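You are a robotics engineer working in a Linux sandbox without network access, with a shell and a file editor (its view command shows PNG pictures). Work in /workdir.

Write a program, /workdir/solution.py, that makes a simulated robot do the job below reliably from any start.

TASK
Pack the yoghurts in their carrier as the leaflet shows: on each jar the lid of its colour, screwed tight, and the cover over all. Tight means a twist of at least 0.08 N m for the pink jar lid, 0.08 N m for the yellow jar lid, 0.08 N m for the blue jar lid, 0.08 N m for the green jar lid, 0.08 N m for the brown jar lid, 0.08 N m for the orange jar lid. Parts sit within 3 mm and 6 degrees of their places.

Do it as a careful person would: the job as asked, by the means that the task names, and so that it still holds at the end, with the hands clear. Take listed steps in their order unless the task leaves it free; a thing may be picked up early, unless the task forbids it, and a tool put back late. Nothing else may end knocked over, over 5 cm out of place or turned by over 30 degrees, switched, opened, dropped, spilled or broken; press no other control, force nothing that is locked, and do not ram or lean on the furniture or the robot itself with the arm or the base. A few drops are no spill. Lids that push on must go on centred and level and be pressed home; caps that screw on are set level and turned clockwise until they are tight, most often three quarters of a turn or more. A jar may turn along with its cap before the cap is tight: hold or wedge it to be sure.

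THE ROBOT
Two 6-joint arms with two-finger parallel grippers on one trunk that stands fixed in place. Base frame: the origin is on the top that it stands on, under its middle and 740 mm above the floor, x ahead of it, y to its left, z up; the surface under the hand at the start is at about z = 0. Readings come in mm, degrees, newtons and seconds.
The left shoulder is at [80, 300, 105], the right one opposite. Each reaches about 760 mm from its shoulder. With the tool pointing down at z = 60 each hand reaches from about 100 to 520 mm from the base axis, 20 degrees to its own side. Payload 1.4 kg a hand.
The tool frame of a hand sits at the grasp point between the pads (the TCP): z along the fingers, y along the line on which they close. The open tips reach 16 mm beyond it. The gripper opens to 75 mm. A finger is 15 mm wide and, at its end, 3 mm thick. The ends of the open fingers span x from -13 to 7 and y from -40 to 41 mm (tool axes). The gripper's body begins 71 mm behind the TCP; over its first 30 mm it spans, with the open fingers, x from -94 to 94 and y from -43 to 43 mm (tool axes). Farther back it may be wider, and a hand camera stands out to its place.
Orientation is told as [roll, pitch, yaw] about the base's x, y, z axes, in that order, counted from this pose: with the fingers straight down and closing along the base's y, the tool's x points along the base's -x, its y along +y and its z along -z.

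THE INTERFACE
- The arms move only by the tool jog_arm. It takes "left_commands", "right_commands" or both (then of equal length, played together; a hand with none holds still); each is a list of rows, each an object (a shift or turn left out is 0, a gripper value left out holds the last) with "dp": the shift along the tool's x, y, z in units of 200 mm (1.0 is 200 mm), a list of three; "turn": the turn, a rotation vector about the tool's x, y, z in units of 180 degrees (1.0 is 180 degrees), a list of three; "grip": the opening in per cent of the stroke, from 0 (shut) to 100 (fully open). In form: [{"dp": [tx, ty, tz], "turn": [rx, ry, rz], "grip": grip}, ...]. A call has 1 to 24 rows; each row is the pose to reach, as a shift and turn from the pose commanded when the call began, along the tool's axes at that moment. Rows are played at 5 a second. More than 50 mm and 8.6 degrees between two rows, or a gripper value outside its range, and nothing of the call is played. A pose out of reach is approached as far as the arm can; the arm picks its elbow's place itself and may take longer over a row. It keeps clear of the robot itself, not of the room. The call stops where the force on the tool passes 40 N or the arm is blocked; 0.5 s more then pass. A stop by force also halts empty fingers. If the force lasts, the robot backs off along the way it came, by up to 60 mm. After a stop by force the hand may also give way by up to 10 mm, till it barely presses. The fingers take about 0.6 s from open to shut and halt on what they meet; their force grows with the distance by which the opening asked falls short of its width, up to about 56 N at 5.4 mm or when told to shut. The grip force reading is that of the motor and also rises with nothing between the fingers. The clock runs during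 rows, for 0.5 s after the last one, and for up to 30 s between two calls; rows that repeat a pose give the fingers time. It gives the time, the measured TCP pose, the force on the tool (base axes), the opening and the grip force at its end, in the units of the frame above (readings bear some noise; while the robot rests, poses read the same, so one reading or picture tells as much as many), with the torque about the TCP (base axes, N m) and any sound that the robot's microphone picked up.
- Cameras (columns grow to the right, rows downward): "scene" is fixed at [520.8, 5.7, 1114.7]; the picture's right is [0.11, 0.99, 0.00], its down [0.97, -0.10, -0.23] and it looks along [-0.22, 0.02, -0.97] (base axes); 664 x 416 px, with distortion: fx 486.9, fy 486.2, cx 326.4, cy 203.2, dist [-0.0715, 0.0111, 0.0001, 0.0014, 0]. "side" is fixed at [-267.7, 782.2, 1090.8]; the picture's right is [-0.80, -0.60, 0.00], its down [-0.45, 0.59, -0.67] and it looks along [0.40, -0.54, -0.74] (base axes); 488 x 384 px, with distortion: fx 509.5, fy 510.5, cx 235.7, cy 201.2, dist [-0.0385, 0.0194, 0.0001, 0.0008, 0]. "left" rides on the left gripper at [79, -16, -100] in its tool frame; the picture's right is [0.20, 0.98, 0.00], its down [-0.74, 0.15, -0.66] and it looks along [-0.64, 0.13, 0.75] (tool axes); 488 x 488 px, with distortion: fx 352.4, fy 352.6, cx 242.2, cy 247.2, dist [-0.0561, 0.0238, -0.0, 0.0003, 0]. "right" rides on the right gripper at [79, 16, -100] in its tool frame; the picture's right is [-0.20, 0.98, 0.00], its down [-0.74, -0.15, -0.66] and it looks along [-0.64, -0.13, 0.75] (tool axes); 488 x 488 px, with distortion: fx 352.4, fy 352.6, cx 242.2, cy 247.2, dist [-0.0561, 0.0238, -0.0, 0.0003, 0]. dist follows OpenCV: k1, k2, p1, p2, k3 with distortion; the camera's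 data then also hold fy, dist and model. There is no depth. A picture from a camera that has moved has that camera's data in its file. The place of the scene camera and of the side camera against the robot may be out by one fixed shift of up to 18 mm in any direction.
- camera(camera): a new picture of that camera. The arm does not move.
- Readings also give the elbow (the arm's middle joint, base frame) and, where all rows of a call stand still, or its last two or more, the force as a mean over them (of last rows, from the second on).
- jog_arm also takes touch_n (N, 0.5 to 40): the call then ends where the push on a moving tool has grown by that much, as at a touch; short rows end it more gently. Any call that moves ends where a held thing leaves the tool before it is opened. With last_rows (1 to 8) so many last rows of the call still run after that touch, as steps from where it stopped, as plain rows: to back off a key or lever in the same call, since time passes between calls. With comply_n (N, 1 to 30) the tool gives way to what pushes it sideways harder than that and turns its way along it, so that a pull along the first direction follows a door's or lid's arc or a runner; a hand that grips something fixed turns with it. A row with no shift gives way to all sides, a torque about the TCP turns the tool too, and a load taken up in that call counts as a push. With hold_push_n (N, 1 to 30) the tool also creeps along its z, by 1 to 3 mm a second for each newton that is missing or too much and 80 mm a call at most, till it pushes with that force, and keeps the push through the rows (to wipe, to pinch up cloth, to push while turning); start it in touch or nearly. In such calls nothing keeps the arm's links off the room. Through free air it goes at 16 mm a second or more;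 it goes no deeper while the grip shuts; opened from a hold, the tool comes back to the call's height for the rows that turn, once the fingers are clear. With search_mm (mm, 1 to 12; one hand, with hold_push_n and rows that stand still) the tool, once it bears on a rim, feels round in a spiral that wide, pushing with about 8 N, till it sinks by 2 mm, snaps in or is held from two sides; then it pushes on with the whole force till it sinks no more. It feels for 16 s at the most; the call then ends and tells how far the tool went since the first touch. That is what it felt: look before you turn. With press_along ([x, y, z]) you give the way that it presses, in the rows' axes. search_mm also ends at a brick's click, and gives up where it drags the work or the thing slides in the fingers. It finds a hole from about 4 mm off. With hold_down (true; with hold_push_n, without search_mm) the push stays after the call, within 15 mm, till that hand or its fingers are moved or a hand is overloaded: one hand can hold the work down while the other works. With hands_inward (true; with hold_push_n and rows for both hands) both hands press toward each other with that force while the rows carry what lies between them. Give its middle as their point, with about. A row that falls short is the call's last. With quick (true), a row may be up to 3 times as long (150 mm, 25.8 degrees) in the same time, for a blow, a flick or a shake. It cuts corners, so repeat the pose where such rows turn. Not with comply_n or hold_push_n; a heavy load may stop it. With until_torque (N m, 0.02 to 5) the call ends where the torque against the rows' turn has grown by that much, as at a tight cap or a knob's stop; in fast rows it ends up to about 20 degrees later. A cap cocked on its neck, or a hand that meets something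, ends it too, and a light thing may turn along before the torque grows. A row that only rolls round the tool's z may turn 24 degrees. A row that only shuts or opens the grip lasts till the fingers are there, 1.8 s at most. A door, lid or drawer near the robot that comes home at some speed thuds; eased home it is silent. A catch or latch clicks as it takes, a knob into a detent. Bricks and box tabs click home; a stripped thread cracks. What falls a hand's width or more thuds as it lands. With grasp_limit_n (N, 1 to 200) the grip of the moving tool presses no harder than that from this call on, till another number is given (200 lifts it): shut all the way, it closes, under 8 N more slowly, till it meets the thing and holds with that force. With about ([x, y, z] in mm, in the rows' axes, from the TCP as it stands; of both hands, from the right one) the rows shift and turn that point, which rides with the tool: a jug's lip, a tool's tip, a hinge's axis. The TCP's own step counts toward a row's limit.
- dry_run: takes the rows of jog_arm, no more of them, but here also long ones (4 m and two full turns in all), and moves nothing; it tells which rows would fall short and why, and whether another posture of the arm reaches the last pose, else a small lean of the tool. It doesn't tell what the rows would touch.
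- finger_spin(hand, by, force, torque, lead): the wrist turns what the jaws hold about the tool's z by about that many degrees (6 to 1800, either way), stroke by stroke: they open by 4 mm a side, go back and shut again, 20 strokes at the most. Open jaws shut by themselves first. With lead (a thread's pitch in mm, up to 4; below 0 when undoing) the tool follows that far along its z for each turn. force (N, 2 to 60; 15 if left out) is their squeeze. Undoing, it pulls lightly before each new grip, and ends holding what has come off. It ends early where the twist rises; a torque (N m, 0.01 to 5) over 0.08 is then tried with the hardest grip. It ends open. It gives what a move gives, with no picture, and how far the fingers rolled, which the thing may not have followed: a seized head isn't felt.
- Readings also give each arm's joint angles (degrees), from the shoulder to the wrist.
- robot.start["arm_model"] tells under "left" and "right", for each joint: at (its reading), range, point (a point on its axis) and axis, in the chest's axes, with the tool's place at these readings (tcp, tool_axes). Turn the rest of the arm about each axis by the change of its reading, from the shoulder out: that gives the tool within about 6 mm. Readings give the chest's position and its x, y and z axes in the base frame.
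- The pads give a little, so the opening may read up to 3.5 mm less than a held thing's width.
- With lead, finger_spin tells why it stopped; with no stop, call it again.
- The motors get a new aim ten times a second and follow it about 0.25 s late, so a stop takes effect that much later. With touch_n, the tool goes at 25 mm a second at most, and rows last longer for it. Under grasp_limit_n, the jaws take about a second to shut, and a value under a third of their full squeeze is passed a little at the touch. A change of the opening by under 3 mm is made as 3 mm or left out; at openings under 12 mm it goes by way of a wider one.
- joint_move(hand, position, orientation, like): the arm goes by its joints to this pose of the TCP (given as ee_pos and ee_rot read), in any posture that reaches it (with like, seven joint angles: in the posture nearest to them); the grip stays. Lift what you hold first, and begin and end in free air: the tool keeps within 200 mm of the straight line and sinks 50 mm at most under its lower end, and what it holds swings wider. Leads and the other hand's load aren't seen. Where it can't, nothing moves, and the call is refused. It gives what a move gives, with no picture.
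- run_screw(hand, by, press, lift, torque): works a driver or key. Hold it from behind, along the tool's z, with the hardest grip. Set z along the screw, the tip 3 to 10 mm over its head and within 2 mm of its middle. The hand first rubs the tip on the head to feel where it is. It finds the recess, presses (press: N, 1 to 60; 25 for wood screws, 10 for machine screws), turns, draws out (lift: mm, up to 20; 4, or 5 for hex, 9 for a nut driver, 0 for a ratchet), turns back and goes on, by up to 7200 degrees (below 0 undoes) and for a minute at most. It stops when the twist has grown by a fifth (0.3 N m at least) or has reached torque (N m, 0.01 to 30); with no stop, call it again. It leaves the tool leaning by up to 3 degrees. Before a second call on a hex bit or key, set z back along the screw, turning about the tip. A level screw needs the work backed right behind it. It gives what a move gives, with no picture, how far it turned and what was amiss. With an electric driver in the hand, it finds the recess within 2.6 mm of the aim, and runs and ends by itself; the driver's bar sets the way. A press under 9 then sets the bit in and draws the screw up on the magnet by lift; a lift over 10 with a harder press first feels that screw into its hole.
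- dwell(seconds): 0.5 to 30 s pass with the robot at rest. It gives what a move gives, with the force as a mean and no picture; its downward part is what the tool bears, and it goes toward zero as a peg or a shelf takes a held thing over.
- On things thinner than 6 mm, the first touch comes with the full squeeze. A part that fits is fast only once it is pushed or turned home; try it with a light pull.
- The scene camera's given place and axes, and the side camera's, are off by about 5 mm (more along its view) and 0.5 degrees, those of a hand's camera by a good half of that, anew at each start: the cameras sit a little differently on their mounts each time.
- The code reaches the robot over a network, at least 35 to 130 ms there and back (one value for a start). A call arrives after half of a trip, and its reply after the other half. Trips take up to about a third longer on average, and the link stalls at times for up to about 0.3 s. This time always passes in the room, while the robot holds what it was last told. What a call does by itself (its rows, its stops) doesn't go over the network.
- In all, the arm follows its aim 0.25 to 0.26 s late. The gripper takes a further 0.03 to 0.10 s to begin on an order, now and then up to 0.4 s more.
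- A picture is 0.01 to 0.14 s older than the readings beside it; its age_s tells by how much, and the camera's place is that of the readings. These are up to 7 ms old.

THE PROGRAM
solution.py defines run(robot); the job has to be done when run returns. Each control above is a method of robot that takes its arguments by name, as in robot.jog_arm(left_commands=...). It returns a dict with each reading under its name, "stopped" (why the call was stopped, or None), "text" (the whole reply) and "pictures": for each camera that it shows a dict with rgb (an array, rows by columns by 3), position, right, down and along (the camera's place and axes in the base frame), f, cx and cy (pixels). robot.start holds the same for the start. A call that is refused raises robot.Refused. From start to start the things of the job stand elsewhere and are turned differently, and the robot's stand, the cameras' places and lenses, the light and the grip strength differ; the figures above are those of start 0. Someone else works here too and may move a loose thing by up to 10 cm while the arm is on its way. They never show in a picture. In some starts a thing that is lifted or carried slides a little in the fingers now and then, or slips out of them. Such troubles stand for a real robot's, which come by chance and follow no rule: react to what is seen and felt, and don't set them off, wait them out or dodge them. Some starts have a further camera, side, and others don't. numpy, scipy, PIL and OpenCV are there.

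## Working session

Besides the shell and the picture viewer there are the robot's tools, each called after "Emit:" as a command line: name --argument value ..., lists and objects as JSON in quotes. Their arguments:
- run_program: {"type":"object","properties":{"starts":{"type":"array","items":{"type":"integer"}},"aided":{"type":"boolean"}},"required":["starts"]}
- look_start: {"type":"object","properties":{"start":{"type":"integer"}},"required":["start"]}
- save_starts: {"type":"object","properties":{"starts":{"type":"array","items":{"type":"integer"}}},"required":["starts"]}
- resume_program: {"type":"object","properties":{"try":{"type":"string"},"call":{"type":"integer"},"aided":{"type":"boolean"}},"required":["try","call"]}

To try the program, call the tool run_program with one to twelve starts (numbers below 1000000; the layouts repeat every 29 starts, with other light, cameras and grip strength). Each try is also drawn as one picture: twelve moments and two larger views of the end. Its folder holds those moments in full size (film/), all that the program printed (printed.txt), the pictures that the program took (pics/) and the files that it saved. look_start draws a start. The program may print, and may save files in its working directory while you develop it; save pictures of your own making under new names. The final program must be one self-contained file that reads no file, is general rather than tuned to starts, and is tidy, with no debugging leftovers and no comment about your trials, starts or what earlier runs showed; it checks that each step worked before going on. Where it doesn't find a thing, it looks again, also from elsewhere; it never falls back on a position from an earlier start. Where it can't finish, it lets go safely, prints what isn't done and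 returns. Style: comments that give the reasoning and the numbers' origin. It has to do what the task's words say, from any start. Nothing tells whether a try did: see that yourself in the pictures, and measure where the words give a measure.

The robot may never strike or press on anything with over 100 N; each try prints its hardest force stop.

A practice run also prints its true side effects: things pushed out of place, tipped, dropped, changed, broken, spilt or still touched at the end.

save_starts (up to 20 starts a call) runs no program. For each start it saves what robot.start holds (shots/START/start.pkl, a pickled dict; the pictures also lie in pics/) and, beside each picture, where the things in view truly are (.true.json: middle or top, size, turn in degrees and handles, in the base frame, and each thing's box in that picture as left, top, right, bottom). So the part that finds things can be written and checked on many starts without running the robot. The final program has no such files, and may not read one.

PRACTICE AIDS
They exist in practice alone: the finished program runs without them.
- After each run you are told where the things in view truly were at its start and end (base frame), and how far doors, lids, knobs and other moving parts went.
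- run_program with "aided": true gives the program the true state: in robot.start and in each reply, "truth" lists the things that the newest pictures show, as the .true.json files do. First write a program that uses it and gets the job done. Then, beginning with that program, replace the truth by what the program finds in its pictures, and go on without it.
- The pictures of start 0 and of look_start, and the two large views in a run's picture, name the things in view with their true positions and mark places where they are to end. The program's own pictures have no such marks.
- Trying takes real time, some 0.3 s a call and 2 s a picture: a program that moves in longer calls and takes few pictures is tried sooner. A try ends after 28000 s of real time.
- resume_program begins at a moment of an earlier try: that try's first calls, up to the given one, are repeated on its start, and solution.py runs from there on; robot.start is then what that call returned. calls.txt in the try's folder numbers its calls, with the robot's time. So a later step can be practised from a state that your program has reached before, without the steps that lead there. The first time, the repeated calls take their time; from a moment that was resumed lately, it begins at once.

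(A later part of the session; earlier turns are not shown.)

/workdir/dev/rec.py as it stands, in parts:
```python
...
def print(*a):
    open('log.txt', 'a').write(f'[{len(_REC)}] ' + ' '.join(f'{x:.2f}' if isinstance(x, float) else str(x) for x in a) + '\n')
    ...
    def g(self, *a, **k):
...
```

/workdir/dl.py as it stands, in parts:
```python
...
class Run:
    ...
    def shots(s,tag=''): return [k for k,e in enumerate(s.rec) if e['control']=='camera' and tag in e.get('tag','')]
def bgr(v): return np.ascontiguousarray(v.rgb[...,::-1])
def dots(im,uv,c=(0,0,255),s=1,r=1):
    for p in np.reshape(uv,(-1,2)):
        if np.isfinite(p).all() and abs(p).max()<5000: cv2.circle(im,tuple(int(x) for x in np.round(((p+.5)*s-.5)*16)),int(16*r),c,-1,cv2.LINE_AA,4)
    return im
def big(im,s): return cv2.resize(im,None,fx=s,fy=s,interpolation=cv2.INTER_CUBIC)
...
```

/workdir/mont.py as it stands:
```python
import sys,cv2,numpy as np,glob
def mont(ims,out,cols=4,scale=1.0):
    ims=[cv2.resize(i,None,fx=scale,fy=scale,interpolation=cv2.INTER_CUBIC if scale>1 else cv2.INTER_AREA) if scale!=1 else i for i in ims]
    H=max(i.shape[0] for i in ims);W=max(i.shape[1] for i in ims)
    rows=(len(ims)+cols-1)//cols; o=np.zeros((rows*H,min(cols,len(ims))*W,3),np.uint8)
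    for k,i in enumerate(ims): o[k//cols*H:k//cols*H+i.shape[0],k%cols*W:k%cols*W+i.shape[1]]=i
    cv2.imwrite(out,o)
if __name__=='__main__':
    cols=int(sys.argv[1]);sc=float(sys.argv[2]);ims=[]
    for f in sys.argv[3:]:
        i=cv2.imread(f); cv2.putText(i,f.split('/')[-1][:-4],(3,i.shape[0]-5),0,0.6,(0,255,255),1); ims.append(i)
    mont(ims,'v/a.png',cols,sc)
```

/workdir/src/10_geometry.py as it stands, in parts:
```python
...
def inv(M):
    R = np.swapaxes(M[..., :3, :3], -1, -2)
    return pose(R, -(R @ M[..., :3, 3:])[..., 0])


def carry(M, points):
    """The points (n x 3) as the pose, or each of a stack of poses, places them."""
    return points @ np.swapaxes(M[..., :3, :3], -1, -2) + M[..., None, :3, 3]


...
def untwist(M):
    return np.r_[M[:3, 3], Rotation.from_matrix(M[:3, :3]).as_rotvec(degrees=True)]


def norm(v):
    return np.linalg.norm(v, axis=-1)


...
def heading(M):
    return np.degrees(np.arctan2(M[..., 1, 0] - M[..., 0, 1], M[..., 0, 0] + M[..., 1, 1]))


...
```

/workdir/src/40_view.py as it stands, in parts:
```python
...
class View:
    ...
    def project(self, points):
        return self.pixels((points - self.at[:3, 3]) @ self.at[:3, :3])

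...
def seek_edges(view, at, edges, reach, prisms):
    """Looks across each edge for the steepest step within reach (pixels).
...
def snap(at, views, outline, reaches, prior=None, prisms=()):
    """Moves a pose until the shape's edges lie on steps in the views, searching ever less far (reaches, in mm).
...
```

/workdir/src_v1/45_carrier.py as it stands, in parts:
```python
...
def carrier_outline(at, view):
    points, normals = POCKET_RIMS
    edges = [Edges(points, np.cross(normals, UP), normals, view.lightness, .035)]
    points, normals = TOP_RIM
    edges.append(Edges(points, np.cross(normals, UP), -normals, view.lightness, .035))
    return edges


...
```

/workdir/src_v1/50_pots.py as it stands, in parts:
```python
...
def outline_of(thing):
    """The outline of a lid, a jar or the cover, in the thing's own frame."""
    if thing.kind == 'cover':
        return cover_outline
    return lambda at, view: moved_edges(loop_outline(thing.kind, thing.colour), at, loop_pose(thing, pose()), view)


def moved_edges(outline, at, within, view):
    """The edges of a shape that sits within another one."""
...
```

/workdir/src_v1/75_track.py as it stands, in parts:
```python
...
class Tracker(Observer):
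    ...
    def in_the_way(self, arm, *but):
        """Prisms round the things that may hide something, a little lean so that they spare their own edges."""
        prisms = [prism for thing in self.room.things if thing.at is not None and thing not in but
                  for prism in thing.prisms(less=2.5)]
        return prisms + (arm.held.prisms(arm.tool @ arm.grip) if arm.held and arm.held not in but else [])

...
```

View /workdir/m201.png

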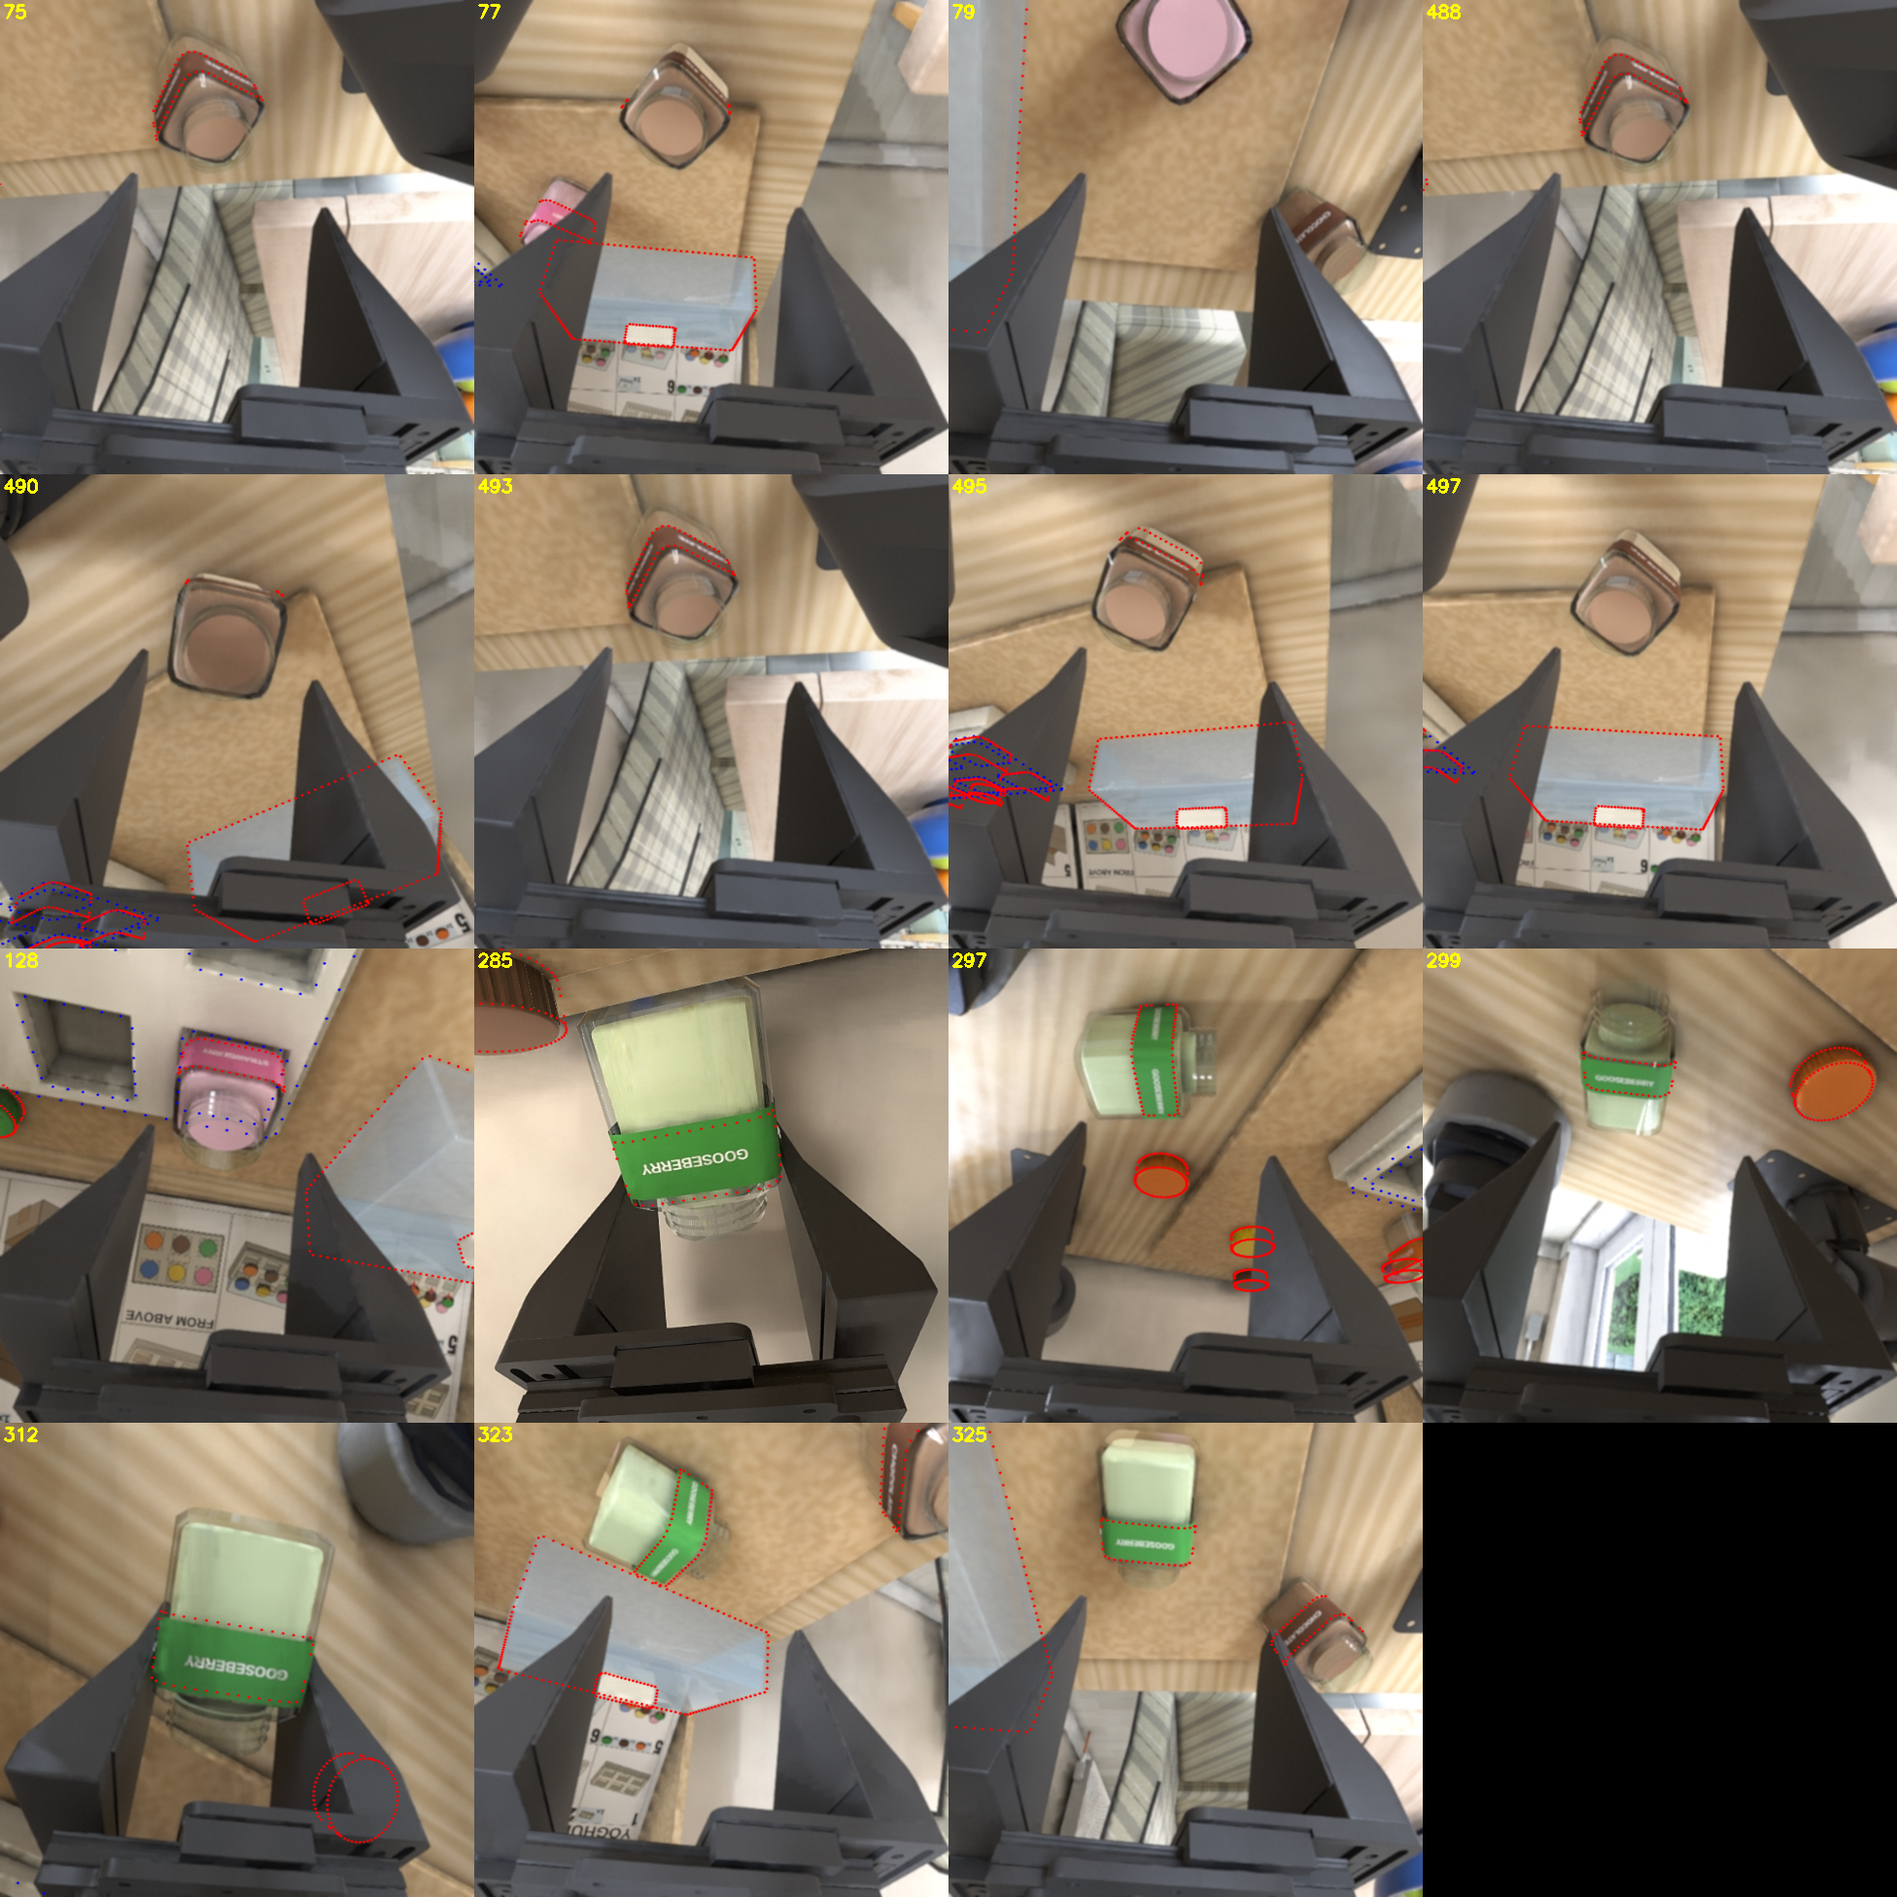

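```bash
cd /workdir; cat > a4.py <<'E'
from dl import *
for d in '013_start0','013_start6','013_start12':
    R=Run(d); S=R.shots()
    k0=[k for k in S if '/survey' not in R.rec[k]['tag']][0]
    anchor=R.at(k0).carrier.at
    print(d,anchor[:3,3],heading(anchor))
    out={}
    for k in S:
        tag=R.rec[k]['tag']
        if not any(w in tag for w in('look_at_work','regrip_lid','lower_jar')): continue
        p=R.at(k); v=p.view; arm=v.arm
        packed=[t for t in p.room.things if t.seat is not None]
        for t in packed: t.at=anchor@t.seat
        def outline(at,view):
            parts=[e for t in packed for e in moved_edges(outline_of(t),at,t.seat,view)]
            for e in parts: e.weight*=.5
            return carrier_outline(at,view)+parts
        def prior(poses):
            D=inv(anchor)@poses
            return np.c_[D[:,:3,3]/8,np.degrees(D[:,:2,2])/2,np.degrees(D[:,1,0])/2]
        at,sup=snap(anchor,[v],outline,(7,5,3,1.5,1,1),prior,p.in_the_way(arm,p.carrier))
        x=untwist(inv(anchor)@at)
        out.setdefault((arm.name,arm.held.kind if arm.held else '-'),[]).append(np.r_[x,sup[0]])
    for key,L in out.items():
        L=np.array(L); g=L[:,6]>60
        print(key,len(L),'good',g.sum(),'mean',L[g,:6].mean(0),'sd',L[g,:6].std(0),'share q',np.percentile(L[:,6]/L[:,7],[0,10,50,90]),'seen',np.percentile(L[:,7],[0,10,50,90]))
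E
python3 a4.py 2>&1 | grep -v Warn
```

```text
  print(key,len(L),'good',g.sum(),'mean',L[g,:6].mean(0),'sd',L[g,:6].std(0),'share q',np.percentile(L[:,6]/L[:,7],[0,10,50,90]),'seen',np.percentile(L[:,7],[0,10,50,90]))
  ret = um.true_divide(
  ret = _var(a, axis=axis, dtype=dtype, out=out, ddof=ddof,
  arrmean = um.true_divide(arrmean, div, out=arrmean,
  ret = um.true_divide(
013_start0 [358.02  25.54  29.03] -89.80835934516105
('right', 'jar') 17 good 12 mean [-0.48 -1.24  1.57 -0.01 -0.01 -0.12] sd [1.9  2.19 1.31 0.33 0.3  0.19] share q [0.73 0.77 0.88 0.99] seen [ 37.   41.8  89.  114.5]
('right', '-') 8 good 8 mean [ 0.76 -0.06  0.62  0.08 -0.21 -0.07] sd [0.92 0.68 0.35 0.21 0.13 0.09] share q [0.63 0.64 0.67 0.86] seen [ 99.   139.25 223.38 269.38]
('left', 'jar') 11 good 5 mean [ 1.49  2.79  3.58  0.1  -0.62  0.08] sd [0.2  0.84 0.91 0.14 0.47 0.13] share q [0.79 0.8  0.92 0.98] seen [42.  47.  68.5 80.5]
('left', '-') 14 good 13 mean [ 1.36  2.31  4.23 -0.07 -0.91 -0.02] sd [0.97 0.95 0.69 0.38 0.31 0.28] share q [0.68 0.7  0.76 0.8 ] seen [ 31.5   98.15 144.88 260.95]
('right', 'lid') 43 good 24 mean [-0.19 -0.63  0.63  0.12 -0.06  0.11] sd [0.61 0.46 0.6  0.37 0.25 0.1 ] share q [0.43 0.49 0.66 0.82] seen [ 26.    54.   102.75 180.4 ]
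('left', 'lid') 20 good 15 mean [ 1.36  3.24  3.65  0.14 -0.79  0.03] sd [0.78 1.14 0.85 0.19 0.17 0.37] share q [0.38 0.63 0.72 0.86] seen [ 48.5   49.95 114.25 215.5 ]
013_start6 [342.45  34.96  30.04] -86.37942275501646
('left', 'jar') 14 good 9 mean [-0.31 -0.32  0.47 -0.13 -0.15  0.09] sd [0.42 0.4  0.48 0.06 0.33 0.1 ] share q [0.47 0.54 0.81 0.96] seen [ 75.    78.15  85.75 111.2 ]
('left', '-') 4 good 4 mean [-0.23 -0.97  1.71 -0.3   0.06  0.4 ] sd [0.88 1.67 1.23 0.35 0.25 0.28] share q [0.62 0.64 0.7  0.81] seen [117.   119.1  126.25 136.55]
('right', 'jar') 41 good 15 mean [-0.81  0.21  0.55  0.03  0.12 -0.11] sd [0.76 1.   0.68 0.38 0.29 0.18] share q [0.58 0.6  0.72 0.89] seen [ 55.   63.   78.5 110. ]
('right', '-') 4 good 4 mean [-0.39  0.12  0.9  -0.21 -0.06 -0.33] sd [0.7  1.69 0.65 0.49 0.54 0.19] share q [0.52 0.6  0.79 0.83] seen [110.   111.95 131.75 155.05]
('right', 'lid') 7 good 0 mean [nan nan nan nan nan nan] sd [nan nan nan nan nan nan] share q [0.47 0.52 0.6  0.68] seen [39.5 39.8 41.5 66.4]
('left', 'lid') 29 good 17 mean [ 0.55 -0.29  1.83 -0.35 -0.08  0.47] sd [0.8  0.68 0.52 0.23 0.38 0.39] share q [0.47 0.56 0.63 0.71] seen [ 44.5  59.  103.  122.2]
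013_start12 [358.23  25.95  29.91] -89.72087419819908
('left', 'jar') 17 good 8 mean [ 0.01  0.74 -0.08  0.27 -0.13 -0.07] sd [0.62 0.77 0.71 0.12 0.15 0.16] share q [0.29 0.34 0.79 0.95] seen [ 39.   46.4  89.5 122.7]
('left', '-') 2 good 1 mean [-0.58 -1.24  1.67 -0.17  0.64  0.3 ] sd [0. 0. 0. 0. 0. 0.] share q [0.69 0.7  0.76 0.81] seen [ 63.  68.  88. 108.]
('right', 'jar') 16 good 9 mean [-0.26  0.09  0.56 -0.2   0.02  0.19] sd [0.47 0.55 0.42 0.21 0.1  0.11] share q [0.67 0.71 0.85 0.97] seen [22.5 24.  66.  87. ]
('right', '-') 8 good 8 mean [ 0.68  0.92  0.45  0.14  0.01 -0.09] sd [0.73 0.4  0.25 0.28 0.14 0.13] share q [0.62 0.75 0.81 0.86] seen [ 83.    84.05  91.   124.02]
('right', 'lid') 21 good 14 mean [ 1.23 -0.12  1.    0.   -0.42  0.07] sd [1.   0.67 0.86 0.27 0.4  0.23] share q [0.55 0.61 0.7  0.87] seen [ 12.    48.   110.5  133.75]
```

```bash
cd /workdir; cat > a5.py <<'E'
from dl import *
ims=[];L=[]
for d in '013_start0','013_start6','013_start12':
    R=Run(d); S=R.shots()
    k0=[k for k in S if '/survey' not in R.rec[k]['tag']][0]
    anchor=R.at(k0).carrier.at
    ks=[k for k in S if any(w in R.rec[k]['tag'] for w in('look_at_work','regrip_lid','lower_jar'))]
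    for k in ks[::4]:
        p=R.at(k); v=p.view; arm=v.arm
        packed=[t for t in p.room.things if t.seat is not None]
        for t in packed: t.at=anchor@t.seat
        def outline(at,view):
            parts=[e for t in packed for e in moved_edges(outline_of(t),at,t.seat,view)]
            for e in parts: e.weight*=.5
            return carrier_outline(at,view)+parts
        def prior(poses):
            D=inv(anchor)@poses
            return np.c_[D[:,:3,3]/3,np.degrees(D[:,:2,2])/.7,np.degrees(D[:,1,0])/.7]
        pr=p.in_the_way(arm,p.carrier)
        at,sup=snap(anchor,[v],outline,(7,5,3,1.5,1,1),prior,pr)
        im=big(bgr(v),1.33)[:400]
        far=max(v.focal[0]/norm(at[:3,3]-v.at[:3,3]),2)
        for e in outline(at,v):
            if not len(e.points): continue
            pts,st,n,good=seek_edges(v,at,e,far,pr); px=v.project(carry(at,pts)); ok=good&(abs(((px-st)*n).sum(1))<.6*far)
            dots(im,px[ok],(0,200,0),1.33,1.5); dots(im,px[~ok],(0,0,255),1.33,1.5)
        cv2.putText(im,f'{d[9:]}:{k} {sup[0,0]:.0f}/{sup[0,1]:.0f}',(3,18),0,.6,(0,255,255),2)
        L.append((sup[0,0]/sup[0,1],im))
L.sort(key=lambda x:x[0]); mont([x[1] for x in L[:24:2]],'m202.png',3)
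E
python3 a5.py 2>&1 | grep -v Warn
```

```text
(no output)
```

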